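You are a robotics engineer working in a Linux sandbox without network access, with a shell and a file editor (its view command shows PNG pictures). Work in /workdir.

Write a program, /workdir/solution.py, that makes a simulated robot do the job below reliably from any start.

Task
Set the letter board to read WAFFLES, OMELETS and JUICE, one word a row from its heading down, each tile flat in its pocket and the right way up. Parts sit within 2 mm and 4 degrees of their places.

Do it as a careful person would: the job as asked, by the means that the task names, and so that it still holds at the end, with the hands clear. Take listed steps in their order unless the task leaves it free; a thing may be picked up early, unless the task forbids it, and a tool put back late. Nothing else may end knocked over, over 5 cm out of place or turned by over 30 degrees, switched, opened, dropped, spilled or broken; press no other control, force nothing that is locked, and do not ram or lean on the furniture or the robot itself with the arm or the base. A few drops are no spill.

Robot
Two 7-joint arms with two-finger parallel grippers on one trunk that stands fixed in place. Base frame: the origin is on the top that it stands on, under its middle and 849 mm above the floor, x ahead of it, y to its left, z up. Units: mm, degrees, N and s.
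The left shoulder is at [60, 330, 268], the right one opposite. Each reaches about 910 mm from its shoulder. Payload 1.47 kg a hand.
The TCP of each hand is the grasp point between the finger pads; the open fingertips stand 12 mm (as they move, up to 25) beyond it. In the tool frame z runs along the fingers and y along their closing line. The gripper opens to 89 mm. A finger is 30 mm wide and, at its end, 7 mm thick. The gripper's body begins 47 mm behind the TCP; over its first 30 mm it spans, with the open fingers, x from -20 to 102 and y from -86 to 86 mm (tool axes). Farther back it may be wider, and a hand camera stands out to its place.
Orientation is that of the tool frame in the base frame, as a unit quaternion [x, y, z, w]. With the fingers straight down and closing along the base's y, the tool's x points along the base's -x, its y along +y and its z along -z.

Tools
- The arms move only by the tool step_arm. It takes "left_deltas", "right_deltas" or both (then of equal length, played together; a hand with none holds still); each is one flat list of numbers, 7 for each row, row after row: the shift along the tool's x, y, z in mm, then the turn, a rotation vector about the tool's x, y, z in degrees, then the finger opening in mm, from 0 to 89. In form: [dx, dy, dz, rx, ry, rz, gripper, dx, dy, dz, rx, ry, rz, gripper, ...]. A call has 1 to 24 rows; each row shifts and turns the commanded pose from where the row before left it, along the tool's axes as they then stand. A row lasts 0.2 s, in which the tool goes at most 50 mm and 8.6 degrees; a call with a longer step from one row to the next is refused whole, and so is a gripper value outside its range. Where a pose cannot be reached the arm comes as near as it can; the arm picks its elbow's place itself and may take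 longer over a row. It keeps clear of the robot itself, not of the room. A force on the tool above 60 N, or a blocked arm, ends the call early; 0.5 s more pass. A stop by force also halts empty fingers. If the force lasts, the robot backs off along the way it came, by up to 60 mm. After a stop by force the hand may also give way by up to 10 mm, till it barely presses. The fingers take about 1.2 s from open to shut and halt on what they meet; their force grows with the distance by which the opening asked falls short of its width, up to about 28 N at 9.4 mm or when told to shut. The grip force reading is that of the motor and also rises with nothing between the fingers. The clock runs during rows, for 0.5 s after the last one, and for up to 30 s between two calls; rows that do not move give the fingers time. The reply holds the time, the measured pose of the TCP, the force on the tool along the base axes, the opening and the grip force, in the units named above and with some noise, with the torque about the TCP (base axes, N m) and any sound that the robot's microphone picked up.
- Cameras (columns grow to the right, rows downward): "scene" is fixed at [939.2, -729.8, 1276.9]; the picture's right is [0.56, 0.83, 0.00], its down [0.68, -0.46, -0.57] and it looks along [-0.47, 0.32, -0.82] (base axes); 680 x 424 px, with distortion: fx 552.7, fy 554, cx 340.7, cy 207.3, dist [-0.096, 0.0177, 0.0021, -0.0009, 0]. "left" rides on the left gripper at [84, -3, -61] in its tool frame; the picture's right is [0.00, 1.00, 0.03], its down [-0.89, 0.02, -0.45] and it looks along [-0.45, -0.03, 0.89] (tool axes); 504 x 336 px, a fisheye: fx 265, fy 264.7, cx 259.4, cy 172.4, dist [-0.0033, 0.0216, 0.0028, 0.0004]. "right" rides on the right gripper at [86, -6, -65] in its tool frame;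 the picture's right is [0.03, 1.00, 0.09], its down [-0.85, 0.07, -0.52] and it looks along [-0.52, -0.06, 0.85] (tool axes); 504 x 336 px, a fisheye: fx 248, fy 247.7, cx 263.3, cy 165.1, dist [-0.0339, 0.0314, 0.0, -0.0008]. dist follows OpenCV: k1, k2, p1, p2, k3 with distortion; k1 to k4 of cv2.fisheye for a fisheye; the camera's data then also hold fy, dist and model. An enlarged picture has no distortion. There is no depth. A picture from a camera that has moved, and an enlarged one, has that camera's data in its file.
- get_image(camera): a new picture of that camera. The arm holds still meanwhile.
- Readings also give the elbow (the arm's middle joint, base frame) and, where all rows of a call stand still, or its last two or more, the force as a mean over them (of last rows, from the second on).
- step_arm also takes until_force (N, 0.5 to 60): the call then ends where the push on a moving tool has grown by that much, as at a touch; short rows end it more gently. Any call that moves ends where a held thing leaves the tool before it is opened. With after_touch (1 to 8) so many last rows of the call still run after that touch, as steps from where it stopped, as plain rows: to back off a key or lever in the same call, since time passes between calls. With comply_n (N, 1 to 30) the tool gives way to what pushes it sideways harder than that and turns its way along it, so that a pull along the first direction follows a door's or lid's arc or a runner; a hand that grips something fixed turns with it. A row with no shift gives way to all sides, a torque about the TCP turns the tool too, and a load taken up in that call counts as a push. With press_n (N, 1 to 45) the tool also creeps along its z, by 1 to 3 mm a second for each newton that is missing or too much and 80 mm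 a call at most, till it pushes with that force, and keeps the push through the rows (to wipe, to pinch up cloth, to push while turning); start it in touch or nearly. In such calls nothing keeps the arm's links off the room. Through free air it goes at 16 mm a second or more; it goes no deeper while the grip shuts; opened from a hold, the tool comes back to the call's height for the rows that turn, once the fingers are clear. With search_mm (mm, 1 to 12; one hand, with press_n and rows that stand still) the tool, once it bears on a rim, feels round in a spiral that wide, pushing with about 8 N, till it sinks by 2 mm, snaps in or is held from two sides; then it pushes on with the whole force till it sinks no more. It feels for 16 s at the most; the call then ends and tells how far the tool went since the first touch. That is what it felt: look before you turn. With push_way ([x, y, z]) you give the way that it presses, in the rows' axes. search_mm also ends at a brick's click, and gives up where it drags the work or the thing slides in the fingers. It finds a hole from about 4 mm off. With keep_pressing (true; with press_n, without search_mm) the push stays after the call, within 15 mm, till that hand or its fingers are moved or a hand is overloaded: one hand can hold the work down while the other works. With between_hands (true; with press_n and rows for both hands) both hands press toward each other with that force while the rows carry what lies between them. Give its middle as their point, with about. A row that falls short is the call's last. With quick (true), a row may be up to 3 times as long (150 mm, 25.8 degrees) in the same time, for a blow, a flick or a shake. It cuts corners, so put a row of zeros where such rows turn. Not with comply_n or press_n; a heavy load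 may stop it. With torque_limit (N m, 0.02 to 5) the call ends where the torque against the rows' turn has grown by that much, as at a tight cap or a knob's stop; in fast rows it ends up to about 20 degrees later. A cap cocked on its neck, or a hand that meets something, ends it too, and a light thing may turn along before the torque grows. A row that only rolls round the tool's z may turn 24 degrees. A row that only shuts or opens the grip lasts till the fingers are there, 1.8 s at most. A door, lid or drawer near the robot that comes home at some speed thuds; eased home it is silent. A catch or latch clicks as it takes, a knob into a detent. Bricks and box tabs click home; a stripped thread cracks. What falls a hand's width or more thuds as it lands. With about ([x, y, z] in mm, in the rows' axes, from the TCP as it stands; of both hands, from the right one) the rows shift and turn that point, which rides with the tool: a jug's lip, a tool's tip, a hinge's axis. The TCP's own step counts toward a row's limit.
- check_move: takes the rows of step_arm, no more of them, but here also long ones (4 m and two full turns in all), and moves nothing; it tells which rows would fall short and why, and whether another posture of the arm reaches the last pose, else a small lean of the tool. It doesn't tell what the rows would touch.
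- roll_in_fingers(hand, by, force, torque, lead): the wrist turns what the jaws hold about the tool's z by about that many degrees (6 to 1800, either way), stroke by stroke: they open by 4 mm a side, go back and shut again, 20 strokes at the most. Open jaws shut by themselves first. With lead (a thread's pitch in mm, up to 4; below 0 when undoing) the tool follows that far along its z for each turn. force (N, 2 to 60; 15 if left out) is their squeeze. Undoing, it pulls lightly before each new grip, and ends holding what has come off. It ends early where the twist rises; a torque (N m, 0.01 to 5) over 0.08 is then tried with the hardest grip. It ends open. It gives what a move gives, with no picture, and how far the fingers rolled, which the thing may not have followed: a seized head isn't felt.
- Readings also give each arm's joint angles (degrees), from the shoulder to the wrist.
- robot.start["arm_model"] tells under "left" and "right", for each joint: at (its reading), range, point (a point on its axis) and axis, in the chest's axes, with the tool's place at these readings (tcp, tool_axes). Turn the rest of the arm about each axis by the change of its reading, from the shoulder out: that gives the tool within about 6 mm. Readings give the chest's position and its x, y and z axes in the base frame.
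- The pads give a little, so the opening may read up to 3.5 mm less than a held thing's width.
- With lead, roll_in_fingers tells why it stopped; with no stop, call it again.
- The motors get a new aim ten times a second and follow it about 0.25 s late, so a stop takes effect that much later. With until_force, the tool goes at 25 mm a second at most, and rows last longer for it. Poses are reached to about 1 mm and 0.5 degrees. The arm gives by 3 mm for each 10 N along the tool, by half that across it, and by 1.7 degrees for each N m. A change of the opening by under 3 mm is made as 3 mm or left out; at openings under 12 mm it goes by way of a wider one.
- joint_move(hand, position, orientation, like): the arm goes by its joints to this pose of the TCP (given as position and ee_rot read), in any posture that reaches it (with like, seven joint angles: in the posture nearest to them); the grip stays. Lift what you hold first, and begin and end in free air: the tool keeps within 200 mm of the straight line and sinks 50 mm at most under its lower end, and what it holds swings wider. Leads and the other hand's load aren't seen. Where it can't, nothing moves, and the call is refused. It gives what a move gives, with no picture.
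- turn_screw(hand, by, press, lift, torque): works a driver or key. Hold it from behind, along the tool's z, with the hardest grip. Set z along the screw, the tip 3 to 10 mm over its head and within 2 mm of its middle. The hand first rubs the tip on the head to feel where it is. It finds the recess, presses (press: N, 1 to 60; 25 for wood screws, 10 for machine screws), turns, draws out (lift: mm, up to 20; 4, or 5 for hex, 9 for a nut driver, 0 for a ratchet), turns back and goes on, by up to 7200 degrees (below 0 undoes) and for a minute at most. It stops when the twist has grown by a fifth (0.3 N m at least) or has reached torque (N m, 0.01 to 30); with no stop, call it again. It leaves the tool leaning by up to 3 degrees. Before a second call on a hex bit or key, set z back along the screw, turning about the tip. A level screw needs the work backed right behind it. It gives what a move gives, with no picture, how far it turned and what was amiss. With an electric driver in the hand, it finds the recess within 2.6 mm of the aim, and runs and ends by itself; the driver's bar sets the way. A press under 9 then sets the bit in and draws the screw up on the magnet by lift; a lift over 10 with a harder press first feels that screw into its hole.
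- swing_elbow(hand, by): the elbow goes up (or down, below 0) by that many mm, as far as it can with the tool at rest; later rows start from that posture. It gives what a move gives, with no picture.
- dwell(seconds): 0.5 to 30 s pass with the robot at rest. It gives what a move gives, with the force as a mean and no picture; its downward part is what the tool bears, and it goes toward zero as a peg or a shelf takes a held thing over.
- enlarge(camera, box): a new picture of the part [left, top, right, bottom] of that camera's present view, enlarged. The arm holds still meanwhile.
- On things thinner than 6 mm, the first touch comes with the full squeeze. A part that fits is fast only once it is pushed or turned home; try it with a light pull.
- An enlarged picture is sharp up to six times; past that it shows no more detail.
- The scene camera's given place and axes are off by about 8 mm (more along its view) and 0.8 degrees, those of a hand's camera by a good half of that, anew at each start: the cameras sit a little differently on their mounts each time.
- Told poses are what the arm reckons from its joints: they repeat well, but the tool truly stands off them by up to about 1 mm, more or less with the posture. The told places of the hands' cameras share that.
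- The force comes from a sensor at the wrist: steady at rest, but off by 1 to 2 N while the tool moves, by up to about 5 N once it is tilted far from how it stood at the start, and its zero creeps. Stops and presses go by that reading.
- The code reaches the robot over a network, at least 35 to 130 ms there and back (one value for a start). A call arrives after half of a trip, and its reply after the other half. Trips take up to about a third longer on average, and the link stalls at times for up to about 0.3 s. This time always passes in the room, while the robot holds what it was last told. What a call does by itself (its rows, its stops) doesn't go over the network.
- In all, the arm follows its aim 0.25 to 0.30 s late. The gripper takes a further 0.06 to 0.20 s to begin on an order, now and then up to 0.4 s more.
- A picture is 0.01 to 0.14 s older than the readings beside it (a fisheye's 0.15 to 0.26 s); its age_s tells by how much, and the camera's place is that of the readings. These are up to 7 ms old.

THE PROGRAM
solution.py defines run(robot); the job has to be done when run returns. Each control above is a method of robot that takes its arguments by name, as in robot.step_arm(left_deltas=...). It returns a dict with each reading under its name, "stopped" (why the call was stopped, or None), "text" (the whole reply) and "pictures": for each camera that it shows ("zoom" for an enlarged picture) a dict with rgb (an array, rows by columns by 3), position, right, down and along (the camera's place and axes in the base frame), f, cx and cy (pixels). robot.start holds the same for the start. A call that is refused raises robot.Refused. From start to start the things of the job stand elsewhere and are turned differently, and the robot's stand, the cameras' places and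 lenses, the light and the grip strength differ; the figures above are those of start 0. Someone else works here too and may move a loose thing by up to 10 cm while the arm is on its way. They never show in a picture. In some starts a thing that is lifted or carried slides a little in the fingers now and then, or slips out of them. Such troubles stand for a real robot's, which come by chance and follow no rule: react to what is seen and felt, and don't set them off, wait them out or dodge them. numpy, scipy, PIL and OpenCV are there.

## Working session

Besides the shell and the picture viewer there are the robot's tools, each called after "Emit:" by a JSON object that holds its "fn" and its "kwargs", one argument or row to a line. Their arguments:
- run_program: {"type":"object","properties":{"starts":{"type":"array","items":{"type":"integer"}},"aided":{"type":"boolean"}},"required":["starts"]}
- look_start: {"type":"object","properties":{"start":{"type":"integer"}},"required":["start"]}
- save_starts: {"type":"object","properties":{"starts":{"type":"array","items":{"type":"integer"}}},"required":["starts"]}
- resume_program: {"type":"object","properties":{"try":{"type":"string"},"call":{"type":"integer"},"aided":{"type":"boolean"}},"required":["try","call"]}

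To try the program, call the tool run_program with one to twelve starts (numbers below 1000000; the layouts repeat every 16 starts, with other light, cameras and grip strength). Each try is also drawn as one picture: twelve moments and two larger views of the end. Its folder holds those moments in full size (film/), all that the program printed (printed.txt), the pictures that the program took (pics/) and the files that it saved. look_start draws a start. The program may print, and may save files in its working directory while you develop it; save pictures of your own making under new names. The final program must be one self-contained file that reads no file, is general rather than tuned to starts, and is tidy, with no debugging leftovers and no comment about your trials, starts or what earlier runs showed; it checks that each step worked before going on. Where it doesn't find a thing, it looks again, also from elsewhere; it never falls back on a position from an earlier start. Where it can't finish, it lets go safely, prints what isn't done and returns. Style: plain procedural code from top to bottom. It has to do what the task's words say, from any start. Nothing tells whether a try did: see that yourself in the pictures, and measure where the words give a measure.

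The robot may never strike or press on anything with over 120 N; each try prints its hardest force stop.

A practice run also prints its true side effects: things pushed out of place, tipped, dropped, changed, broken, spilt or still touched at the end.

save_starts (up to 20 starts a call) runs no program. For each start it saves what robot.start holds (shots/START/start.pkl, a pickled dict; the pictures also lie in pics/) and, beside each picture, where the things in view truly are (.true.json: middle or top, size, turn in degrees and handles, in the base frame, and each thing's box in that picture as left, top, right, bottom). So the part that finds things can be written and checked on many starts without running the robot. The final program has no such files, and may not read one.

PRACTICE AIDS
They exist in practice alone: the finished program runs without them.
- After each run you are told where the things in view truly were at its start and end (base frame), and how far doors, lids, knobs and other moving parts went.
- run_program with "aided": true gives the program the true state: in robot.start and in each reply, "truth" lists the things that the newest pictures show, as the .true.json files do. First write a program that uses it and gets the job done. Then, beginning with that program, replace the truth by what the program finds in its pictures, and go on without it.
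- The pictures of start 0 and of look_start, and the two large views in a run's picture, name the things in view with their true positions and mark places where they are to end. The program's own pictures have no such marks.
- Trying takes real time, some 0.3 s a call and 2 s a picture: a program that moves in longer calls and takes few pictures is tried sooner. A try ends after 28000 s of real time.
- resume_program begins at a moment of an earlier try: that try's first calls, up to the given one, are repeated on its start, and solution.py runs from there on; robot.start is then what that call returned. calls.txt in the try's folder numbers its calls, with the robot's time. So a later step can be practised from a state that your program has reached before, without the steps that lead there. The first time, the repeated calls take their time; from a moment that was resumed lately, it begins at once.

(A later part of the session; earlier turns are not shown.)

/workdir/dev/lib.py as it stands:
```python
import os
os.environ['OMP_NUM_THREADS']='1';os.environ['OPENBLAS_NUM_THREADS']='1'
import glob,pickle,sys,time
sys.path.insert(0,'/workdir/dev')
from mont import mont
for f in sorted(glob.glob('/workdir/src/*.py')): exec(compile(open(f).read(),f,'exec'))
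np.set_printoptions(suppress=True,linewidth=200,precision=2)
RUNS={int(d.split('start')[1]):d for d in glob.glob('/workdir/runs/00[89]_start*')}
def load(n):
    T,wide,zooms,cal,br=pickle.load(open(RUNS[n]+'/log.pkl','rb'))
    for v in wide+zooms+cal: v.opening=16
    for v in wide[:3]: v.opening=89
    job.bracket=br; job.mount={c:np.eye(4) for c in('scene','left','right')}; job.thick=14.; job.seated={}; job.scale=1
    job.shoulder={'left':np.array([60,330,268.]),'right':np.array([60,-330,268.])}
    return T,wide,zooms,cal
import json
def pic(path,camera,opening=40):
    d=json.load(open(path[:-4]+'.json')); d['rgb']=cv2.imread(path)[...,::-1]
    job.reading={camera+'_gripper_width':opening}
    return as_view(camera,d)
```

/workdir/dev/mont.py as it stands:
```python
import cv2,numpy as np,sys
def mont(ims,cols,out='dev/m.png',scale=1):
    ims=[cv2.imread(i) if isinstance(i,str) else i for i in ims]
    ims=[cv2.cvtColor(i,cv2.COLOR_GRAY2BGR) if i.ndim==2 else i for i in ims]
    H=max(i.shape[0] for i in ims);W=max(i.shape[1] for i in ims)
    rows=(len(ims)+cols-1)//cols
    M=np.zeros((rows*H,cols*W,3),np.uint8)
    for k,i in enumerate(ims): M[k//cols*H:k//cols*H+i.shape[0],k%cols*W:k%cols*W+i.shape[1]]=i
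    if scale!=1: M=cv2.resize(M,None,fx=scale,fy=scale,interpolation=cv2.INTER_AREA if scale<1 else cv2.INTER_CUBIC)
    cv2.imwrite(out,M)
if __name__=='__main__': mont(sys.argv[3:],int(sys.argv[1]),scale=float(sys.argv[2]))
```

View /workdir/runs/021_start4/film.png

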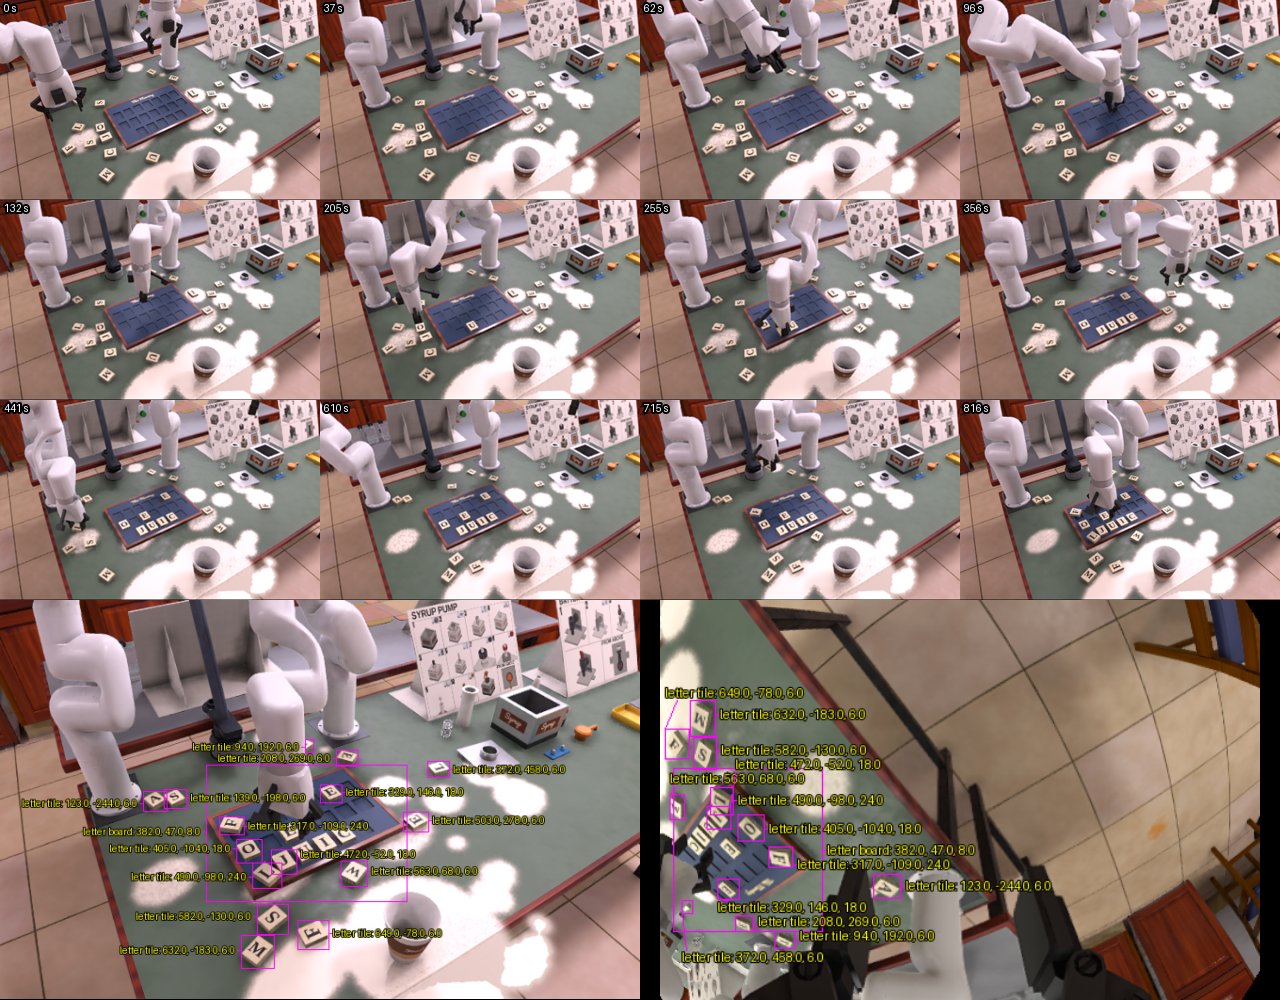

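```bash
cd /workdir/dev; cat > t27.py <<'E'
from lib import *
for n in (4,5,9,10,13,15):
    D,J=pickle.load(open(f'/workdir/runs/021_start{n}/blank.pkl','rb'))
    seen={}
    for v,T in D:
        for t in T or []:
            if 'tile' in str(t.get('name',t)): 
                if abs(t.get('tilt',0) or 0)>3: seen[str(t.get('middle'))]=t
    print(n,len(D))
    for t in seen.values(): print('  ',{k:v for k,v in t.items() if k not in('box','name')})
E
python t27.py; for n in 13 9 5; do echo == $n; grep -E "insert|pocket|held|seated|SEATED|take|  board" ../runs/021_start$n/printed.txt | grep -B4 -A1 RIM | cut -c1-150 | head -60; done
```

```text
4 31
5 18
9 23
   {'centre': [311.0, 253.0, 5.0], 'size': [30.0, 38.0, 13.0], 'yaw': -170.0, 'tilt': 180, 'foot_top_z': [-2.0, 11.0]}
10 31
13 32
15 16
== 13
[192s/261] take L [ 265.4 -360.2    9.5    0.     0.    81.7] right grip [ 0.  0. 16.  0. -0.  0.] 37 50 pocket 4 cost 13 nope 0 [  7. -45. -23. 178. 
[206s/275]   held [-0.17 -0.08 -0.51 -0.02 -0.23  0.13] 36.6
[206s/276]   board 0.9 626 [-0.09  0.73  0.12 -0.31 -0.09  0.  ]
[206s/276]   pocket 0.88 73 [-0.03 -0.01 -0.34 -0.   -0.   -0.05]
[212s/283]   insert dz 4.42 drift [ 0.1  0.3 -0. ] RIM [-0.5   0.05 -5.51 -0.19 -0.07  0.14]
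[215s/287]   held [ 0.1   0.08  0.46 -0.07  0.1   0.06] 36.6
[215s/288]   board 0.88 631 [ 0.02 -0.03  0.48 -0.32 -0.12  0.05]
[215s/288]   pocket 0.83 71 [-0.01 -0.11 -0.22 -0.   -0.   -0.04]
[224s/297]   insert dz 4.92 drift [ 0.3  -0.1   0.08] RIM [-0.19  0.54 -5.01 -0.01 -0.04 -0.22]
[227s/301]   held [-0.04 -0.32 -0.38 -0.03 -0.09  0.07] 36.6
[227s/302]   board 0.87 620 [ 0.08  0.08 -0.16 -0.23 -0.09  0.02]
[227s/302]   pocket 0.87 60 [-0.03 -0.13 -0.09 -0.   -0.   -0.03]
[234s/310]   insert dz 3.9 drift [-0.2 -0.1 -0. ] RIM [-0.07 -0.27 -6.03 -0.06  0.19 -0.07]
[237s/314]   held [ 0.16  0.33  0.31  0.03  0.04 -0.06] 36.6
[237s/314]   board 0.89 630 [ 0.28  0.13  0.47 -0.31 -0.12  0.02]
[237s/314]   pocket 0.84 62 [ 0.08 -0.02 -0.09 -0.   -0.   -0.02]
[244s/321]   insert dz 4.74 drift [0.3 0.2 0. ] RIM [-0.26  0.49 -5.19 -0.02 -0.09 -0.12]
[247s/325]   held [-0.19 -0.06 -0.08  0.02 -0.09  0.02] 36.6
[247s/326]   board 0.88 630 [-0.37 -0.13  0.14 -0.26 -0.11  0.03]
[247s/326]   pocket 0.86 73 [-0.08 -0.01 -0.24 -0.   -0.   -0.04]
[256s/335]   insert dz 3.85 drift [0.1  0.4  0.08] RIM [-0.44  0.12 -6.08  0.07  0.07  0.16]
[259s/339]   held [-0.06  0.06  0.21 -0.17 -0.   -0.06] 36.6
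[259s/340]   board 0.88 631 [ 0.03  0.11  0.31 -0.32 -0.08  0.08]
[259s/340]   pocket 0.94 71 [ 0.01 -0.04 -0.28 -0.   -0.   -0.05]
[265s/347]   insert dz 4.94 drift [ 0.  -0.2  0. ] RIM [-0.06 -0.22 -4.99 -0.1   0.06  0.07]
[280s/363] take L [ 520.7  -59.4    9.2   -0.    -0.  -114.1] right grip [ 0.  0. 16.  0. -0.  0.] 37 50 pocket 4 cost 13 nope 0 [ 21.  24.  10. 112. 
[291s/374]   held [ 0.42  0.09 -0.35 -0.2  -0.13 -0.  ] 36.6
[291s/375]   board 0.9 632 [ 0.15  0.16  0.17 -0.3  -0.1   0.03]
[291s/375]   pocket 0.84 73 [-0.01  0.03 -0.26 -0.   -0.   -0.06]
[295s/380]   insert dz 4.16 drift [ 0.3  0.3 -0. ] RIM [-0.29  0.1  -5.77  0.05 -0.21 -0.06]
[298s/384]   held [-0.31 -0.01  0.21 -0.25  0.14  0.18] 36.6
[298s/385]   board 0.88 631 [-0.23 -0.    0.27 -0.32 -0.08  0.06]
[298s/385]   pocket 0.94 69 [ 0.02 -0.01 -0.28 -0.   -0.   -0.04]
[305s/393]   insert dz 3.99 drift [0.4 0.  0. ] RIM [ 0.04  0.62 -5.94 -0.2   0.09 -0.15]
[308s/398]   held [-0.16 -0.03 -0.29  0.08 -0.06  0.08] 36.6
--
[428s/517] take E [394.9 174.3   9.3   0.    0.  -82.7] right grip [ 0.  0. 16.  0. -0.  0.] 37 50 pocket 5 cost 13 nope 0 [ 73.  37. -21.  92.  16.  
[440s/529]   held [ 0.55 -0.02 -0.33 -0.43 -0.1   0.08] 36.6
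[440s/529]   board 0.89 498 [ 0.08  0.27  0.05 -0.33 -0.15  0.01]
[440s/529]   pocket 0.9 58 [-0.13 -0.29 -0.08 -0.   -0.   -0.03]
[445s/534]   insert dz 3.6 drift [ 0.2  0.3 -0. ] RIM [-0.35  0.26 -6.33 -0.1  -0.25  0.07]
[448s/539]   held [ 0.08 -0.24  0.16 -0.05 -0.08  0.05] 36.6
[448s/539]   board 0.88 496 [ 0.25  0.12  0.52 -0.31 -0.11  0.07]
[448s/539]   pocket 0.82 60 [-0.02 -0.18 -0.27 -0.   -0.   -0.03]
[459s/550]   insert dz 4.11 drift [0.2 0.1 0. ] RIM [-0.37  0.18 -5.82 -0.   -0.   -0.08]
[462s/555]   held [-0.08  0.27  0.14 -0.09  0.08 -0.04] 36.6
== 9
[207s/277] take J [ 278.5 -360.6   11.9    0.     0.   158.1] right grip [  0.   0.  16. 180.  -0.   0.] 38 51 pocket 14 cost 11 nope 0 [-21. -40.  19
[220s/291]   held [-0.11  0.06 -0.43 -0.35  0.2   0.21] 38.0
[220s/292]   board 0.89 549 [ 0.15  0.44 -0.8   0.    0.13  0.03]
[220s/292]   pocket 0.81 72 [ 0.04 -0.09  0.21 -0.    0.   -0.  ]
[225s/297]   insert dz 4.56 drift [ 0.2 -0.1  0. ] RIM [ 0.   -0.27 -5.54 -0.35  0.2  -0.03]
[228s/301]   held [-0.06  0.08 -0.11  0.08 -0.13 -0.  ] 38.0
[228s/302]   board 0.89 547 [ 0.06  0.12 -0.08  0.02  0.11 -0.02]
[228s/302]   pocket 0.95 73 [-0.05 -0.13  0.14 -0.    0.    0.01]
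[233s/307]   insert dz 4.4 drift [ 0.2  0.4 -0. ] RIM [ 0.35 -0.08 -5.7   0.21  0.06  0.07]
[236s/311]   held [ 0.04  0.13  0.61 -0.03  0.05 -0.04] 38.0
[236s/312]   board 0.9 545 [0.05 0.25 0.09 0.02 0.11 0.  ]
[236s/312]   pocket 0.9 73 [ 0.   -0.05  0.26 -0.    0.   -0.  ]
[245s/321]   insert dz 4.76 drift [ 0.4 -0.4 -0. ] RIM [-0.12 -0.39 -5.34  0.02 -0.05 -0.06]
[248s/325]   held [-0.33 -0.36 -0.43 -0.    0.1  -0.01] 38.0
[248s/326]   board 0.9 546 [-0.13 -0.3  -0.41  0.01  0.11  0.02]
[248s/326]   pocket 0.88 72 [-0.09 -0.1   0.23 -0.    0.    0.01]
[257s/335]   insert dz 4.4 drift [0.2 0.2 0. ] RIM [ 0.45 -0.04 -5.7  -0.06  0.29  0.15]
[260s/339]   held [ 0.25  0.56  0.03  0.03 -0.08 -0.14] 38.0
[260s/340]   board 0.9 547 [ 0.17  0.6  -0.26  0.03  0.11  0.  ]
[260s/340]   pocket 0.93 71 [-0.06 -0.01  0.22 -0.    0.   -0.01]
[267s/346]   insert dz 4.97 drift [-0.4  0.3 -0. ] RIM [ 0.31  0.27 -5.13  0.13  0.2   0.01]
[270s/350]   held [ 0.21 -0.23 -0.09 -0.06 -0.02  0.08] 38.0
--
[363s/450] take C [ 305.5 -226.6   12.3    0.     0.   -21.7] right grip [  0.   0.  16. 180.  -0.   0.] 38 51 pocket 17 cost 11 nope 0 [  17.  -26.  
[380s/468]   held [-1.08  0.07 -1.06 -0.12  0.25 -0.17] 38.0
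[380s/469]   board 0.91 442 [-0.54  0.18 -0.4  -0.02  0.2  -0.  ]
[380s/469]   pocket 0.88 66 [-0.07 -0.08 -0.08  0.    0.    0.01]
[384s/473]   insert dz 4.01 drift [0.3 0.1 0. ] RIM [ 0.28 -0.33 -6.08 -0.04  0.33  0.36]
[387s/478]   held [ 0.28  0.04 -0.    0.15  0.02 -0.02] 38.0
== 5
[264s/348] take U [360.7 216.3   7.5   0.    0.  -86.3] right grip [  0.   0.  16. 180.  -0.   0.] 36 49 pocket 15 cost 12 nope 0 [ 36.  44.  34.  86.
[277s/362]   held [-0.3  -0.05 -0.48 -0.11 -0.29 -0.24] 36.5
[277s/362]   board 0.93 501 [-0.28 -0.11  0.18  0.07 -0.05 -0.04]
[277s/362]   pocket 0.93 83 [-0.08 -0.06  0.04 -0.   -0.    0.01]
[284s/369]   insert dz 3.59 drift [0.3 0.2 0. ] RIM [ 0.2  -0.02 -6.62  0.04 -0.11  0.2 ]
[287s/374]   held [-0.18  0.07 -0.09  0.06 -0.12  0.13] 36.5
[287s/374]   board 0.9 504 [ 0.08 -0.12 -0.11  0.06 -0.07 -0.02]
[287s/374]   pocket 0.86 73 [-0.06  0.02 -0.02  0.   -0.    0.01]
[292s/379]   insert dz 3.83 drift [ 0.1 -0.3 -0. ] RIM [-0.14 -0.13 -6.38 -0.08  0.08  0.02]
[295s/384]   held [-0.08  0.19  0.15 -0.    0.08 -0.06] 36.5
[295s/385]   board 0.92 503 [ 0.09  0.2   0.14  0.06 -0.06 -0.01]
[295s/385]   pocket 0.84 83 [-0.07  0.04 -0.06  0.   -0.    0.01]
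[300s/390]   insert dz 4.29 drift [ 0.2 -0.1 -0. ] RIM [-0.07  0.05 -5.92  0.09  0.    0.05]
[303s/395]   held [ 0.7   0.14 -0.14  0.08  0.09  0.07] 36.5
```

```bash
cd /workdir; grep -l "search_mm" -r dev runs/*/calls.txt runs/*/*.py 2>/dev/null | head; ls dev; ls runs/021_start13 runs/021_start13/pics | head -20; for n in 13 9; do grep -E "mount|feel" runs/021_start$n/printed.txt | awk 'NR%8==0||NR%8==6||NR%8==7' | cut -c1-160;  grep -E "seated|insert|take" runs/021_start$n/printed.txt | cut -c1-140 | head -42; done
```

```text
dev/exp1.py
runs/010_start3/solution.py
runs/011_start3/solution.py
runs/013_start10/solution.py
runs/013_start19/solution.py
a.py
at.py
b.py
base.py
c.py
cal_006_start11_0_-0.5.pkl
cal_006_start11_0_0.pkl
cal_006_start11_1_-0.5.pkl
cal_006_start11_1_0.pkl
cal_006_start8_0_-0.5.pkl
cal_006_start8_0_0.pkl
cal_006_start8_1_-0.5.pkl
cal_006_start8_1_0.pkl
cal_007_start3_0_0.pkl
cal_007_start3_1_0.pkl
cnt.py
collect.py
d.py
debug.py
e.py
ed.py
exp1.py
exp2.py
exp3.py
exp4.py
exp_blank.py
exp_short.py
f.py
g.py
glyphs.pkl
lib.py
m.png
m0.png
m1.png
m2.png
m3.png
mkset.py
mont.py
o1.txt
o2.txt
set.pkl
state0.pkl
state1.pkl
state10.pkl
state12.pkl
state13.pkl
state14.pkl
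state15.pkl
state19.pkl
state2.pkl
state24.pkl
state27.pkl
state4.pkl
state5.pkl
state6.pkl
state7.pkl
state9.pkl
sum.sh
t1.py
t10.py
t11.py
t12.py
t13.py
t2.py
t20.py
t21.py
t22.py
t23.py
t24.py
t25.py
t26.py
t27.py
t3.py
t4.py
t5.py
t6.py
t7.py
t8.py
t9.py
tileposes.pkl
tiles.pkl
runs/021_start13:
blank.pkl
calls.txt
film
film.png
pics
printed.txt
solution.py

runs/021_start13/pics:
000_left.json
000_left.png
000_right.json
000_right.png
000_scene.json
000_scene.png
010_left.json
010_left.png
011_zoom.json
011_zoom.png
[95s/135]  mount left 6 0.94 0.75 [-4.65  3.28  0.24  0.19  0.15 -0.64] [336.06 -31.77  12.14  -0.    -0.   -93.77] 0.9204
[104s/141]  feel left [336.06 -31.77  12.14] 11.528571428571432
[104s/142]  mount left 6 0.94 0.75 [-4.72  2.97  0.77  0.19  0.15 -0.64] [336.06 -31.77  11.53  -0.    -0.   -93.77] 0.9204
[137s/173]  mount right 6 0.9 0.65 [ 2.71  4.03  4.73 -0.08  0.62  0.51] [336.44 -31.52   9.47  -0.    -0.   -93.77] 0.921
[144s/178]  feel right [336.44 -31.52   9.47] 10.728571428571428
[144s/179]  mount right 6 0.9 0.64 [ 2.72  4.75  3.72 -0.08  0.61  0.51] [336.45 -31.52  10.73  -0.    -0.   -93.77] 0.9209
[192s/261] take L [ 265.4 -360.2    9.5    0.     0.    81.7] right grip [ 0.  0. 16.  0. -0.  0.] 37 50 pocket 4 cost 13 nope 0 [  7. -45. 
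[212s/283]   insert dz 4.42 drift [ 0.1  0.3 -0. ] RIM [-0.5   0.05 -5.51 -0.19 -0.07  0.14]
[224s/297]   insert dz 4.92 drift [ 0.3  -0.1   0.08] RIM [-0.19  0.54 -5.01 -0.01 -0.04 -0.22]
[234s/310]   insert dz 3.9 drift [-0.2 -0.1 -0. ] RIM [-0.07 -0.27 -6.03 -0.06  0.19 -0.07]
[244s/321]   insert dz 4.74 drift [0.3 0.2 0. ] RIM [-0.26  0.49 -5.19 -0.02 -0.09 -0.12]
[256s/335]   insert dz 3.85 drift [0.1  0.4  0.08] RIM [-0.44  0.12 -6.08  0.07  0.07  0.16]
[265s/347]   insert dz 4.94 drift [ 0.  -0.2  0. ] RIM [-0.06 -0.22 -4.99 -0.1   0.06  0.07]
[280s/363] take L [ 520.7  -59.4    9.2   -0.    -0.  -114.1] right grip [ 0.  0. 16.  0. -0.  0.] 37 50 pocket 4 cost 13 nope 0 [ 21.  24. 
[295s/380]   insert dz 4.16 drift [ 0.3  0.3 -0. ] RIM [-0.29  0.1  -5.77  0.05 -0.21 -0.06]
[305s/393]   insert dz 3.99 drift [0.4 0.  0. ] RIM [ 0.04  0.62 -5.94 -0.2   0.09 -0.15]
[316s/406]   insert dz 0.51 drift [-0.1  0.   0. ]  [-0.04  0.12 -9.42 -0.04  0.12 -0.07]
[319s/409]   seated 4 L 0.994 [ 0.4   0.26  0.64 -0.32 -0.15 -0.45] tries 2 side 0
[325s/415] take T [ 392.9 -227.7    9.6   -0.    -0.   -97.9] right grip [ 0.  0. 16.  0. -0.  0.] 37 50 pocket 12 cost 13 nope 0 [ 13.  -8.
[341s/429] take S [ 321.4 -229.7    9.4    0.     0.    84.2] right grip [  0.   0.  16. 180.  -0.   0.] 37 50 pocket 6 cost 13 nope 0 [ 15.
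[359s/448]   insert dz 0.47 drift [0.5  0.5  0.08]  [-0.34  0.34 -9.47  0.23  0.15  0.14]
[362s/451]   seated 6 S 0.995 [-0.25  0.33  0.2  -0.09  0.06 -0.03] tries 1 side 180
[369s/457] take M [ 521.5 -303.6    9.3    0.     0.   -66.4] right grip [  0.   0.  16. 180.  -0.   0.] 37 50 pocket 8 cost 13 nope 0 [  20
[389s/479]   insert dz 0.96 drift [-0.3   0.5   0.08]  [-0.21 -0.23 -8.97 -0.09  0.04 -0.03]
[392s/482]   seated 8 M 0.994 [ 0.04 -0.57  0.95 -0.17  0.08 -0.01] tries 2 side 180
[400s/489] take A [236.  301.5   9.2   0.    0.   21.6] right grip [ 0.  0. 16.  0. -0.  0.] 37 50 pocket 1 cost 13 nope 0 [77. 46. -4. 75. 
[419s/509]   insert dz 0.87 drift [0.2 0.6 0. ]  [-0.3   0.44 -9.06  0.12  0.11  0.05]
[422s/512]   seated 1 A 0.995 [-0.24 -0.19  0.61 -0.38 -0.22 -0.08] tries 2 side 0
[428s/517] take E [394.9 174.3   9.3   0.    0.  -82.7] right grip [ 0.  0. 16.  0. -0.  0.] 37 50 pocket 5 cost 13 nope 0 [ 73.  37. -21.  
[445s/534]   insert dz 3.6 drift [ 0.2  0.3 -0. ] RIM [-0.35  0.26 -6.33 -0.1  -0.25  0.07]
[459s/550]   insert dz 4.11 drift [0.2 0.1 0. ] RIM [-0.37  0.18 -5.82 -0.   -0.   -0.08]
[475s/570]   insert dz 0.65 drift [ 0.3  0.4 -0. ]  [-0.12 -0.15 -9.28  0.08 -0.08  0.05]
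[478s/573]   seated 5 E 0.993 [ 0.31 -0.27  0.55 -0.37 -0.2  -0.05] tries 5 side 0
[486s/580] take E [ 343.8 -301.9    9.9    0.     0.    -3.1] right grip [ 0.  0. 16.  0. -0.  0.] 37 50 pocket 9 cost 13 nope 0 [ 54. -32. 
[521s/612] take F [ 519.   186.     9.7   -0.    -0.  -146.8] right grip [  0.   0.  16. 180.  -0.   0.] 37 50 pocket 2 cost 13 nope 0 [43. 
[565s/655] take E [441.6 255.   10.1   0.    0.   53. ] right grip [ 0.  0. 16.  0. -0.  0.] 37 50 pocket 9 cost 13 nope 0 [57. 58.  0. 53. 
[611s/697] take E [485.  352.5  11.    0.    0.  165.5] left grip [   0.    0.   16. -180.   -0.    0.] 37 50 pocket 9 cost 13 nope 0 [-16. 
[664s/753] take L [ 388.6  224.    10.3   -0.    -0.  -175.7] left grip [   0.    0.   16. -180.   -0.    0.] 37 50 pocket 10 cost 13 nope 0
[711s/796] take U [399.6 343.4  10.    0.    0.  125.5] left grip [   0.    0.   16. -180.   -0.    0.] 37 50 pocket 15 cost 13 nope 0 [-11.
[767s/856] take O [175.2 160.9  10.2   0.    0.  -28.1] left grip [ 0.  0. 16.  0. -0.  0.] 37 50 pocket 7 cost 13 nope 0 [ 60. -45.  -7. 17
[802s/893] take W [310.  272.1   9.9   0.    0.   98.8] left grip [ 0.  0. 16.  0. -0.  0.] 37 50 pocket 0 cost 13 nope 0 [-35. -43.  57. 16
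[98s/139]  mount left 6 0.96 0.51 [-1.54  2.01  7.5   0.17  0.08 -0.5 ] [328.23 -18.11  13.77   0.     0.    90.68] 0.9493
[107s/145]  feel left [328.23 -18.11  13.77] 13.628571428571426
[107s/146]  mount left 6 0.96 0.5 [-1.54  1.94  7.63  0.17  0.08 -0.5 ] [328.23 -18.11  13.63   0.     0.    90.68] 0.9493
[142s/176]  mount right 6 1.0 0.4 [ 1.46 -0.99 -7.87 -0.26 -0.24 -0.12] [328.42 -18.44  10.82   0.     0.    90.62] 0.9508
[148s/181]  feel right [328.42 -18.44  10.82] 13.32857142857143
[148s/182]  mount right 6 1.0 0.39 [ 1.7   0.4  -9.95 -0.27 -0.25 -0.12] [328.42 -18.44  13.33   0.     0.    90.61] 0.9509
[207s/277] take J [ 278.5 -360.6   11.9    0.     0.   158.1] right grip [  0.   0.  16. 180.  -0.   0.] 38 51 pocket 14 cost 11 nope 0 [-21
[225s/297]   insert dz 4.56 drift [ 0.2 -0.1  0. ] RIM [ 0.   -0.27 -5.54 -0.35  0.2  -0.03]
[233s/307]   insert dz 4.4 drift [ 0.2  0.4 -0. ] RIM [ 0.35 -0.08 -5.7   0.21  0.06  0.07]
[245s/321]   insert dz 4.76 drift [ 0.4 -0.4 -0. ] RIM [-0.12 -0.39 -5.34  0.02 -0.05 -0.06]
[257s/335]   insert dz 4.4 drift [0.2 0.2 0. ] RIM [ 0.45 -0.04 -5.7  -0.06  0.29  0.15]
[267s/346]   insert dz 4.97 drift [-0.4  0.3 -0. ] RIM [ 0.31  0.27 -5.13  0.13  0.2   0.01]
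[275s/356]   insert dz 0.68 drift [0.4  0.3  0.08]  [ 0.19 -0.21 -9.42 -0.01 -0.22 -0.16]
[278s/360]   seated 14 J 0.995 [-0.63  0.01  0.72 -0.1   0.17 -0.14] tries 1 side 180
[285s/366] take E [ 393.5 -311.8   12.2    0.     0.   -88.5] right grip [ 0.  0. 16.  0. -0.  0.] 38 51 pocket 5 cost 11 nope 0 [-28. -12. 
[315s/399]   insert dz 0.97 drift [0.5 0.  0. ]  [ 0.12 -0.19 -9.13 -0.03  0.06  0.19]
[318s/403]   seated 5 E 0.993 [ 0.25 -0.05  0.68 -0.04  0.03  0.2 ] tries 6 side 0
[325s/410] take F [218.4 192.6  12.2   0.    0.  113.8] right grip [ 0.  0. 16.  0. -0.  0.] 38 51 pocket 2 cost 11 nope 0 [ 37.  31.  40. 1
[352s/440]   insert dz 0.95 drift [ 0.2  0.4 -0. ]  [ 0.16 -0.41 -9.15  0.02 -0.01 -0.32]
[355s/443]   seated 2 F 0.993 [ 0.01 -0.13  0.68  0.01 -0.05 -0.14] tries 5 side 0
[363s/450] take C [ 305.5 -226.6   12.3    0.     0.   -21.7] right grip [  0.   0.  16. 180.  -0.   0.] 38 51 pocket 17 cost 11 nope 0 [  1
[384s/473]   insert dz 4.01 drift [0.3 0.1 0. ] RIM [ 0.28 -0.33 -6.08 -0.04  0.33  0.36]
[392s/484]   insert dz 0.97 drift [0.  0.1 0. ]  [-0.15  0.11 -9.13  0.1  -0.3  -0.17]
[396s/487]   seated 17 C 0.994 [-0.06 -0.11  0.63 -0.1   0.16  0.03] tries 1 side -180
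[402s/492] take E [479.4 109.5  12.1   0.    0.  107.6] right grip [  0.   0.  16. 180.  -0.   0.] 38 51 pocket 9 cost 11 nope 0 [ 35.  36. 
[418s/510]   insert dz 1.27 drift [0.3 0.1 0. ]  [-0.08 -0.31 -8.83 -0.11 -0.1   0.03]
[421s/514]   seated 9 E 0.992 [-0.16 -0.09  0.93 -0.09  0.16 -0.08] tries 1 side 180
[429s/520] take U [ 393.9 -242.9   11.8    0.     0.   -11.9] right grip [ 0.  0. 16.  0. -0.  0.] 38 51 pocket 15 cost 11 nope 0 [ 24.  -9.
[452s/544]   insert dz 0.76 drift [0.6 0.3 0. ]  [ 0.04 -0.53 -9.34  0.17  0.18 -0.13]
[456s/547]   seated 15 U 0.992 [-0.13 -0.5   0.84  0.12  0.1  -0.16] tries 4 side 0
[462s/552] take T [ 556.8 -254.9   12.6    0.     0.   105.2] right grip [ 0.  0. 16.  0. -0.  0.] 38 51 pocket 12 cost 11 nope 0 [  16.   1
[481s/572]   insert dz 0.72 drift [0.5 0.5 0. ]  [ 0.45 -0.32 -9.38 -0.04  0.09  0.26]
[484s/576]   seated 12 T 0.994 [ 0.3  -0.19  0.99  0.01  0.05  0.09] tries 2 side 0
[492s/583] take W [ 318.9  187.8   12.    -0.    -0.  -160.3] right grip [  0.   0.  16. 180.  -0.   0.] 38 51 pocket 0 cost 11 nope 0 [ 67.
[558s/729] take E [ 540.3 -316.8   12.3   -0.    -0.  -167.6] right grip [  0.   0.  16. 180.  -0.   0.] 38 51 pocket 11 cost 11 nope 0 [-15
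[604s/768] take O [ 282.8 -292.4   12.     0.     0.     0.3] right grip [ 0.  0. 16.  0. -0.  0.] 38 51 pocket 7 cost 11 nope 0 [-12. -40. 
[641s/807] take I [275.1 287.3  12.2   0.    0.  173.1] left grip [   0.    0.   16. -180.   -0.    0.] 38 51 pocket 16 cost 11 nope 0 [ -9.
[693s/856] take S [359.4 240.   12.    0.    0.  179. ] left grip [   0.    0.   16. -180.   -0.    0.] 38 51 pocket 6 cost 11 nope 0 [-15. 
[764s/925] take F [ 203.  -226.    12.5    0.     0.   166.3] left grip [ 0.  0. 16.  0. -0.  0.] 38 51 pocket 3 cost 11 nope 0 [ 33.  43.  
[805s/1023] take F [ 300.9 -260.6   12.3   -0.    -0.  -173.9] left grip [ 0.  0. 16.  0. -0.  0.] 38 51 pocket 3 cost 11 nope 0 [  57.   42
```

```bash
cd /workdir; cat dev/exp1.py | cut -c1-260; for r in 010_start3 011_start3 013_start10 013_start19; do echo == $r; grep -v '^ *$' runs/$r/printed.txt | cut -c1-330 | head -30; done; grep -n -B12 -A8 "search_mm" runs/013_start10/solution.py | cut -c1-200 | tail -60
```

```text
import pickle,time
np.set_printoptions(suppress=True,linewidth=200,precision=2)
def force(hand): return np.array(job.reading[hand+'_ft_force'])
def corners(pose,size): return carried(pose,np.insert(rectangle(size),2,0,axis=1))
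def wound(hand,pose): return stance_of(hand,pose)
def calibrate(hand,height,doubt):
    fits=[]; b=bearing(hand,job.board[:3,3])
    move(hand,np.array([*job.board[:2,3],HIGH,b,0,0]),opening=NARROW)
    for dx,z,a in [(0,260,0),(-50,200,-120),(40,110,-100),(0,90,0),(-40,110,100),(50,200,120)]:
        move(hand,np.array([*carried(job.board,[dx,0,z]),b+a,0,0]),rests=3)
        f=fit_board(enlarged(hand,[132,10,372,250]),job.board,job.scale,18,[10,10,15,1,1,3])
        if f.share>.5: fits.append(f); solve_mount(hand,fits,height,doubt)
    z=feel(hand,carried(job.board,np.array([-132,-76,0])*job.scale),yaw_of(job.board))
    print('panel',z,job.board[2,3],len(fits))
    solve_mount(hand,fits,z,.1); print(job.mount[hand][:3,3],job.scale)
def feel(hand,p,yaw,op=NARROW):
    b=bearing(hand,p); s=np.array([*p,b+(yaw-b+90)%180-90,0,0])
    move(hand,at_height(s,job.aim[hand][2]),raised(s,45),opening=op)
    r=move(hand,raised(s,5),stride=2,until_force=4)
    z=measured(hand)[2,3]-finger_reach(job.reading[hand+'_gripper_width']); print('feel',p,bool(r),force(hand),z,job.reading[hand+'_gripper_width'])
    move(hand,raised(s,70)); return z
def run(robot):
    t0=time.time(); log=[]
    begin(robot); T=robot.start['truth']; job.thick=14; job.seated={}
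    for hand in SIDE: rise(hand)
    for hand in sorted(SIDE,key=lambda h:-SIDE[h]*job.aim[h][1]): park(hand)
    b=T[0]; job.board=flat_frame((*b['centre'][:2],10),b['yaw']); job.scale=b['size'][0]/340
    print(b['size'],b['foot_top_z'],T[1]['size'],T[1]['foot_top_z'])
    hand='right' if b['centre'][1]<50 else 'left'
    calibrate(hand,10,10)
    job.table=feel(hand,carried(job.board,np.array([0,160 if b['yaw']<0 else -160,-15])*job.scale),yaw_of(job.board))
    job.thick=(job.board[2,3]-job.table)/PANEL_HEIGHT; print('thick',job.thick)
    L=TILE[1]*job.scale; done=0
    for index,t in enumerate(T[1:]):
        r=length(np.array(t['centre'][:2])-job.shoulder[hand][:2])
        if not 200<r<600: continue
        pose=flat_frame((*t['centre'][:2],job.table+job.thick),t['yaw'])
        depth=9
        if not done:
            feel(hand,pose[:3,3],t['yaw'],8); feel(hand,carried(job.board,np.array([0,-16,0])*job.scale),yaw_of(job.board)+90,8)
        opts=[]
        for side in (0,180):
            G=flat_frame((0,0,finger_reach(L)-depth),side)@frame(FINGERS_DOWN)
            a,c=wound(hand,pose@G),wound(hand,pocket_frame(index,job.board)@G)
            opts.append((max(abs(a[3]-bearing(hand,a)),abs(c[3]-bearing(hand,c))),side,G))
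        G=min(opts)[2]; s=wound(hand,pose@G)
        move(hand,at_height(job.aim[hand],90),raised(s,55),opening=L+14,rests=2)
        v=close_up(hand,corners(pose,(90,90))); tl=min(read_tiles(v,pose[2,3]),key=lambda u:length(u.pose[:3,3]-pose[:3,3]))
        print('---',index,tl.letter,tl.match,tl.pose[:3,3]-pose[:3,3],tilt_of(tl.pose))
        s=stance_of(hand,flat_frame((*tl.pose[:2,3],pose[2,3]),yaw_of(tl.pose))@G,s[3]-bearing(hand,s))
        move(hand,raised(s,20)); r=move(hand,s,stride=4,until_force=6)
        move(hand,s,opening=L-10); print(r,'width',job.reading[hand+'_gripper_width'],L,job.reading[hand+'_grip_force'],force(hand),stance_now(hand)-s)
        c=wound(hand,pocket_frame(index,job.board)@G)
        move(hand,raised(s,45),raised(c,35),raised(c,22),rests=2)
        held=np.linalg.inv(G); board=job.board
        for k in range(2):
            v=close_up(hand,np.vstack([corners(pocket_frame(index,board),(170,170))])); log.append(v)
            tool=measured(hand)
            v2=close_up(hand,corners(tool@held,(60,60))); log.append(v2)
            tl=min(read_tiles(v2,(tool@held)[2,3]),key=lambda u:length(u.pose[:3,3]-(tool@held)[:3,3]))
            held=np.linalg.inv(tool)@tl.pose; D=G@held
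            f=fit_board(v,board,job.scale,0,[3,3,2,.5,.5,1],[tile_box(tl.pose,2)]); board=f.pose
            print('held',tl.match,D[:3,3],Rotation.from_matrix(D[:3,:3]).as_rotvec(degrees=True),'board',round(f.share,2),len(f.points),pocket_frame(index,board)[:3,3]-pocket_frame(index,job.board)[:3,3],wrap(yaw_of(board)-yaw_of(job.board)),tilt_of(board))
            c=stance_of(hand,pocket_frame(index,board)@np.linalg.inv(held),c[3]-bearing(hand,c))
            if k==0:
                for h in (16,12,9,8):
                    now=stance_now(hand); e=at_height(c,now[2])-now
                    move(hand,at_height(job.aim[hand]+e,c[2]+h),rests=0); print('  ',h,stance_now(hand)-c)
        off=[(0,0),(0,0),(1.0,0),(0,1.0),(1.5,1.5),(0,0)][done%6]
        goal=at_height(job.aim[hand],c[2]-8); goal[:2]+=job.board[:2,:2]@off
        if any(off): move(hand,at_height(goal,c[2]+7))
        r=move(hand,goal,stride=1.5,until_force=4); print('insert',off,r,stance_now(hand)-c,force(hand),job.reading[hand+'_ft_torque'])
        if (stance_now(hand)-c)[2]>2.5:
            r=command('step_arm',**{hand+'_deltas':[0,0,0,0,0,0,job.opening[hand]]*4},press_n=6,search_mm=3); print(job.reading['text'][:400]); job.aim[hand]=stance_now(hand)
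            print('search',r,stance_now(hand)-c,force(hand),job.reading['time'])
        now=job.aim[hand]
        move(hand,now,opening=L+8); print('open',force(hand),stance_now(hand)-c)
        move(hand,raised(now,45),rests=2)
        job.seated[index]=1
        v=close_up(hand,corners(pocket_frame(index,board),(150,150))); log.append(v)
        f=fit_board(v,board,job.scale,0,[3,3,2,.5,.5,1]); P=pocket_frame(index,f.pose)
        tl=min(read_tiles(v,P[2,3]),key=lambda u:length(u.pose[:3,3]-P[:3,3])); D=np.linalg.inv(P)@tl.pose
        print('seated',tl.match,D[:3,3],Rotation.from_matrix(D[:3,:3]).as_rotvec(degrees=True),'board',f.share,P[:3,3]-pocket_frame(index,board)[:3,3],time.time()-t0)
        done+=1
        if done==6: break
    pickle.dump((log,job.mount,job.bracket,job.board,job.scale,job.thick),open('log.pkl','wb'))
    park(hand)
== 010_start3
{'name': 'letter board', 'centre': [399.0, 1.0, 6.0], 'size': [346.0, 236.0, 20.0], 'yaw': 90.0, 'tilt': 0, 'foot_top_z': [-4.0, 16.0]} {'name': 'letter tile', 'centre': [526.0, -408.0, 4.0], 'size': [33.0, 41.0, 16.0], 'yaw': 83.0, 'tilt': 0, 'foot_top_z': [-4.0, 12.0]}
stopped in row 11 (right hand): the force on the tool changed by as much as was asked; the commanded pose now lies on the row's line, as far along as the tool got [-0.5 -2.   5.2] 15.314285714285717
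panel 15.314285714285717 12.084193714739465 6
[-0.08  1.2  -3.23] 1.0186195815065662
stopped in row 15 (right hand): the force on the tool changed by as much as was asked; the commanded pose now lies on the row's line, as far along as the tool got [0.  0.1 0.6] -3.2857142857142847
thick 17.359711392046094
--- 0 W 0.9801212220685219 [-0.15  0.07  0.19] 0.23310908204692118
None width 40.8 40.74478326026265 22.0 [-0.5 -0.1  0.4] [-0.45 -0.37  0.02 -0.1   0.24  0.1 ]
Traceback (most recent call last):
  File "solution.py", line 732, in run
    tl=min(read_tiles(v2,(tool@held)[2,3]),key=lambda u:length(u.pose[:3,3]-(tool@held)[:3,3]))
ValueError: min() iterable argument is empty
== 011_start3
{'name': 'letter board', 'centre': [399.0, 1.0, 6.0], 'size': [346.0, 236.0, 20.0], 'yaw': 90.0, 'tilt': 0, 'foot_top_z': [-4.0, 16.0]} {'name': 'letter tile', 'centre': [526.0, -408.0, 4.0], 'size': [33.0, 41.0, 16.0], 'yaw': 83.0, 'tilt': 0, 'foot_top_z': [-4.0, 12.0]}
feel [ 475.78 -133.62   12.49] True [-0.4 -0.3  2.3] 15.414285714285718 16.0
     [ 0.  -0.1  3. ] 15.314285714285717
     [ 0.5 -0.1  4.8] 15.314285714285717
panel 15.414285714285718 12.487367771963928 6
[ 0.07  1.27 -3.07] 1.0178376662560362
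feel [475.49 135.08  15.41] True [-0.1  0.2  0.3] 15.414285714285718 16.0
     [-0.3 -0.9  4.3] 15.414285714285718
     [-0.6 -1.1  5.1] 15.314285714285717
feel [ 475.77 -133.62   15.41] True [0.  0.1 0.3] 15.214285714285715 16.0
     [ 0.  -0.3  2.7] 15.214285714285715
     [-1.5 -1.5  5.7] 15.214285714285715
feel [311.63 122.7   15.41] True [ 0.1 -0.2  1.1] 15.514285714285712 16.0
     [ 0.1 -0.7  2.8] 15.414285714285718
     [-0.3 -1.8  5.2] 15.314285714285717
feel [384.03   0.63  15.41] True [-0.1  0.2  0.2] 15.414285714285718 16.0
     [-0.5 -0.9  3. ] 15.414285714285718
     [-1.  -1.9  5.4] 15.314285714285717
feel [414.56   0.67  15.41] True [ 0.1  0.4 -0.1] 9.55714285714286 8.0
     [-0.1  0.5  2.3] 9.55714285714286
     [-0.6 -0.7  5. ] 9.55714285714286
feel [414.56   0.67  15.41] True [-0.1  0.   0.3] 14.900000000000002 40.0
     [-0.4 -0.7  2.5] 14.8
     [-1.4 -2.1  5.3] 14.765
feel [414.56   0.67  15.41] True [ 0.2  0.3 -0.3] 15.006999999999998 55.3
     [0.1 0.1 2.8] 14.806999999999995
     [-0.5 -1.   5.1] 14.806999999999995
feel [285.3    0.53  15.41] True [-0.3  0.4 -0.3] 15.214285714285715 16.0
     [ 0.  -0.4  2.3] 15.114285714285714
     [-0.7 -2.1  5.8] 15.214285714285715
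== 013_start10
[297.0, 203.0, 15.0] [-2.0, 12.0] [28.0, 35.0, 12.0] [-2.0, 10.0]
feel [225.57 495.54   9.86] True [0.2 0.  0.2] 11.832857142857144 15.6
panel 11.832857142857144 9.856550787160284 6
[-0.49  1.29 -2.08] 0.8748716576844477
feel [452.04 427.19  -1.29] True [0.3 0.4 0.6] -1.6671428571428564 15.6
thick 11.812176636406685
feel [213.   662.    10.15] True [-0.5 -0.2  1. ] 10.22285714285714 7.2
feel [301.67 394.06  11.83] True [ 0.2 -0.4  0.3] 11.922857142857143 7.2
--- 0 W 0.9877079743626168 [ 1.06 -0.1   0.74] 0.08081911075289583
None width 34.8 34.99486630737791 23.9 [0.1 0.  0.5] [-0.06 -0.8  -0.06 -0.18  0.36  0.2 ]
held 0.9570326637586093 [0.37 0.07 0.43] [-0.09 -0.39 -0.44] board 0.24 430 [ 5.3  -0.99 -0.54] -0.18910997534163698 0.3791881581361049
   16 [ 0.19  0.24 15.33 -0.08 -0.18 -0.08]
   12 [-0.11  0.04 12.23  0.08  0.32  0.03]
   9 [ 0.09  0.04  8.73 -0.08 -0.18 -0.08]
   8 [-1.01  0.34  7.63 -0.08 -0.18 -0.08]
held 0.9577940657132615 [0.61 0.14 0.91] [-0.07 -0.23 -0.36] board 0.23 450 [ 6.2  -0.96  0.74] -0.4198621830516629 0.7539954311801316
insert (0, 0) stopped in row 4 (left hand): the force on the tool changed by as much as was asked; the commanded pose now lies on the row's line, as far along as the tool got [-0.53  0.55  5.03  0.23  0.52  0.43] [ 0.2 -0.6  0.6] [0.1, 0.03, 0.0]
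time: 89.9
left_position: [334.2, 515.6, 39.2]
left_ee_rot: [0.631, 0.775, 0.002, -0.002]
left_ft_force: [0.6, 0.1, 5.7]
left_mean force: [-0.03, -0.06, 5.91]
left_ft_torque: [-0.04, -0.1, 0.01]
left_gripper_width: 34.8
left_grip_force: 24.2
left_joint angles: [-35.1, -2.5, 1.0, 157.5, -0.5, 25.0, 68.1]
left_elbow: [93.0, 351.9, 563.0]
right_position: [387.7, -559.3, 410.1]
right_ee_rot: [0.954, -
search None [ 0.27 -2.25  4.73 -0.67  0.83  0.23] [0.6 0.1 5.7] 89.9
== 013_start19
[346.0, 236.0, 20.0] [-4.0, 16.0] [33.0, 41.0, 16.0] [-4.0, 12.0]
feel [ 476.24 -133.54   13.36] True [ 0.1 -0.5  0.3] 14.729642857142856 15.9
panel 14.729642857142856 13.360349147596978 6
[ 1.7  -1.38 -1.87] 1.0165525802155917
feel [561.55   0.7   -0.52] True [ 0.4 -0.4  0.1] -4.3703571428571415 15.9
thick 16.7125738801576
feel [ 526.   -408.     12.34] True [ 0.5 -0.4 -0.1] 11.913214285714286 8.1
feel [415.17   0.61  14.73] True [ 0.3 -0.6  0.6] 8.613214285714289 8.1
--- 0 W 0.9874489120298041 [ 1.53 -0.54  0.43] 0.09363942719904869
None width 40.7 40.66210320862367 24.4 [ 0.2 -0.3  0. ] [-0.13  0.34  0.24 -0.   -0.09  0.08]
held 0.9465872583575634 [ 0.07 -0.14  0.12] [-0.   -0.34 -0.12] board 0.89 233 [0.07 0.22 0.12] -0.03058379804906508 0.027353048306643424
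   16 [ 0.32  0.07 16.01  0.04  0.28 -0.09]
   12 [ 0.22 -0.33 11.71  0.04 -0.2  -0.09]
   9 [-0.98  0.07  9.31  0.04 -0.2  -0.09]
   8 [ 0.42 -0.03  8.51 -0.44  0.28  0.4 ]
held 0.945319605862946 [ 0.33 -0.22  0.04] [ 0.02 -0.34 -0.11] board 0.87 244 [-0.09  0.38 -0.07] -0.0080352054687296 0.03953234377036494
insert (0, 0) stopped in row 7 (right hand): the force on the tool changed by as much as was asked; the commanded pose now lies on the row's line, as far along as the tool got [ 0.56 -0.04  0.53 -0.46  0.3   0.41] [ 0.2 -0.4  0.2] [0.03, 0.0, 0.0]
open [ 0.4 -0.4 -0.2] [ 0.56  0.06  0.53 -0.46  0.3   0.41]
seated 0.9878595667664568 [-0.02 -0.35  0.7 ] [ 0.01 -0.07 -0.35] board 0.9767441860465116 [ 0.18 -0.42  0.28] 73.9675714969635
--- 5 E 0.9868325186657624 [-0.2   0.4   1.08] 0.019309570208022094
None width 40.7 40.66210320862367 24.7 [ 0.  -0.4 -0.2] [ 0.4   0.4   0.74  0.15 -0.25 -0.24]
held 0.9595842056323935 [-0.02  0.09  0.24] [ 0.24 -0.27  0.13] board 0.82 445 [-0.17  0.59  0.14] -0.021298924995164725 0.06034645590846907
   16 [-0.09  0.98 16.51  0.12 -0.33  0.05]
   12 [-0.09 -0.42 11.91  0.12  0.08 -0.03]
   9 [-0.29 -0.22  9.01  0.12  0.08 -0.03]
   8 [-0.19 -0.42  8.01 -0.37  0.16  0.05]
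held 0.9595322510997257 [-0.01 -0.15 -0.04] [ 0.15 -0.25  0.21] board 0.83 470 [-0.12  0.57 -0.09] -0.00486528753125981 0.06832039397872708
insert (0, 0) stopped in row 8 (right hand): the force on the tool changed by as much as was asked; the commanded pose now lies on the row's line, as far along as the tool got [ 0.67 -0.3   0.27 -0.3   0.14 -0.06] [-0.1 -0.3  0.5] [0.03, 0.0, 0.0]
open [ 0.1 -0.4  0. ] [ 0.67 -0.3   0.27 -0.3   0.14 -0.06]
seated 0.9874903229938393 [ 0.02 -0.5   0.56] [ 0.03 -0.15 -0.38] board 0.8618421052631579 [ 0.02 -0.18  0.14] 96.30485653877258
740-            f=fit_board(v,board,job.scale,0,[3,3,2,.5,.5,1],[tile_box(tl.pose,2)]); board=f.pose
741-            print('held',tl.match,D[:3,3],Rotation.from_matrix(D[:3,:3]).as_rotvec(degrees=True),'board',round(f.share,2),len(f.points),pocket_frame(index,board)[:3,3]-pocket_frame(index,job.board
742-            c=stance_of(hand,pocket_frame(index,board)@np.linalg.inv(held),c[3]-bearing(hand,c))
743-            if k==0:
744-                for h in (16,12,9,8):
745-                    now=stance_now(hand); e=at_height(c,now[2])-now
746-                    move(hand,at_height(job.aim[hand]+e,c[2]+h),rests=0); print('  ',h,stance_now(hand)-c)
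747-        off=[(0,0),(0,0),(1.0,0),(0,1.0),(1.5,1.5),(0,0)][done%6]
748-        goal=at_height(job.aim[hand],c[2]-8); goal[:2]+=job.board[:2,:2]@off
749-        if any(off): move(hand,at_height(goal,c[2]+7))
750-        r=move(hand,goal,stride=1.5,until_force=4); print('insert',off,r,stance_now(hand)-c,force(hand),job.reading[hand+'_ft_torque'])
751-        if (stance_now(hand)-c)[2]>2.5:
752:            r=command('step_arm',**{hand+'_deltas':[0,0,0,0,0,0,job.opening[hand]]*4},press_n=6,search_mm=3); print(job.reading['text'][:400]); job.aim[hand]=stance_now(hand)
753-            print('search',r,stance_now(hand)-c,force(hand),job.reading['time'])
754-        now=job.aim[hand]
755-        move(hand,now,opening=L+8); print('open',force(hand),stance_now(hand)-c)
756-        move(hand,raised(now,45),rests=2)
757-        job.seated[index]=1
758-        v=close_up(hand,corners(pocket_frame(index,board),(150,150))); log.append(v)
759-        f=fit_board(v,board,job.scale,0,[3,3,2,.5,.5,1]); P=pocket_frame(index,f.pose)
760-        tl=min(read_tiles(v,P[2,3]),key=lambda u:length(u.pose[:3,3]-P[:3,3])); D=np.linalg.inv(P)@tl.pose
```

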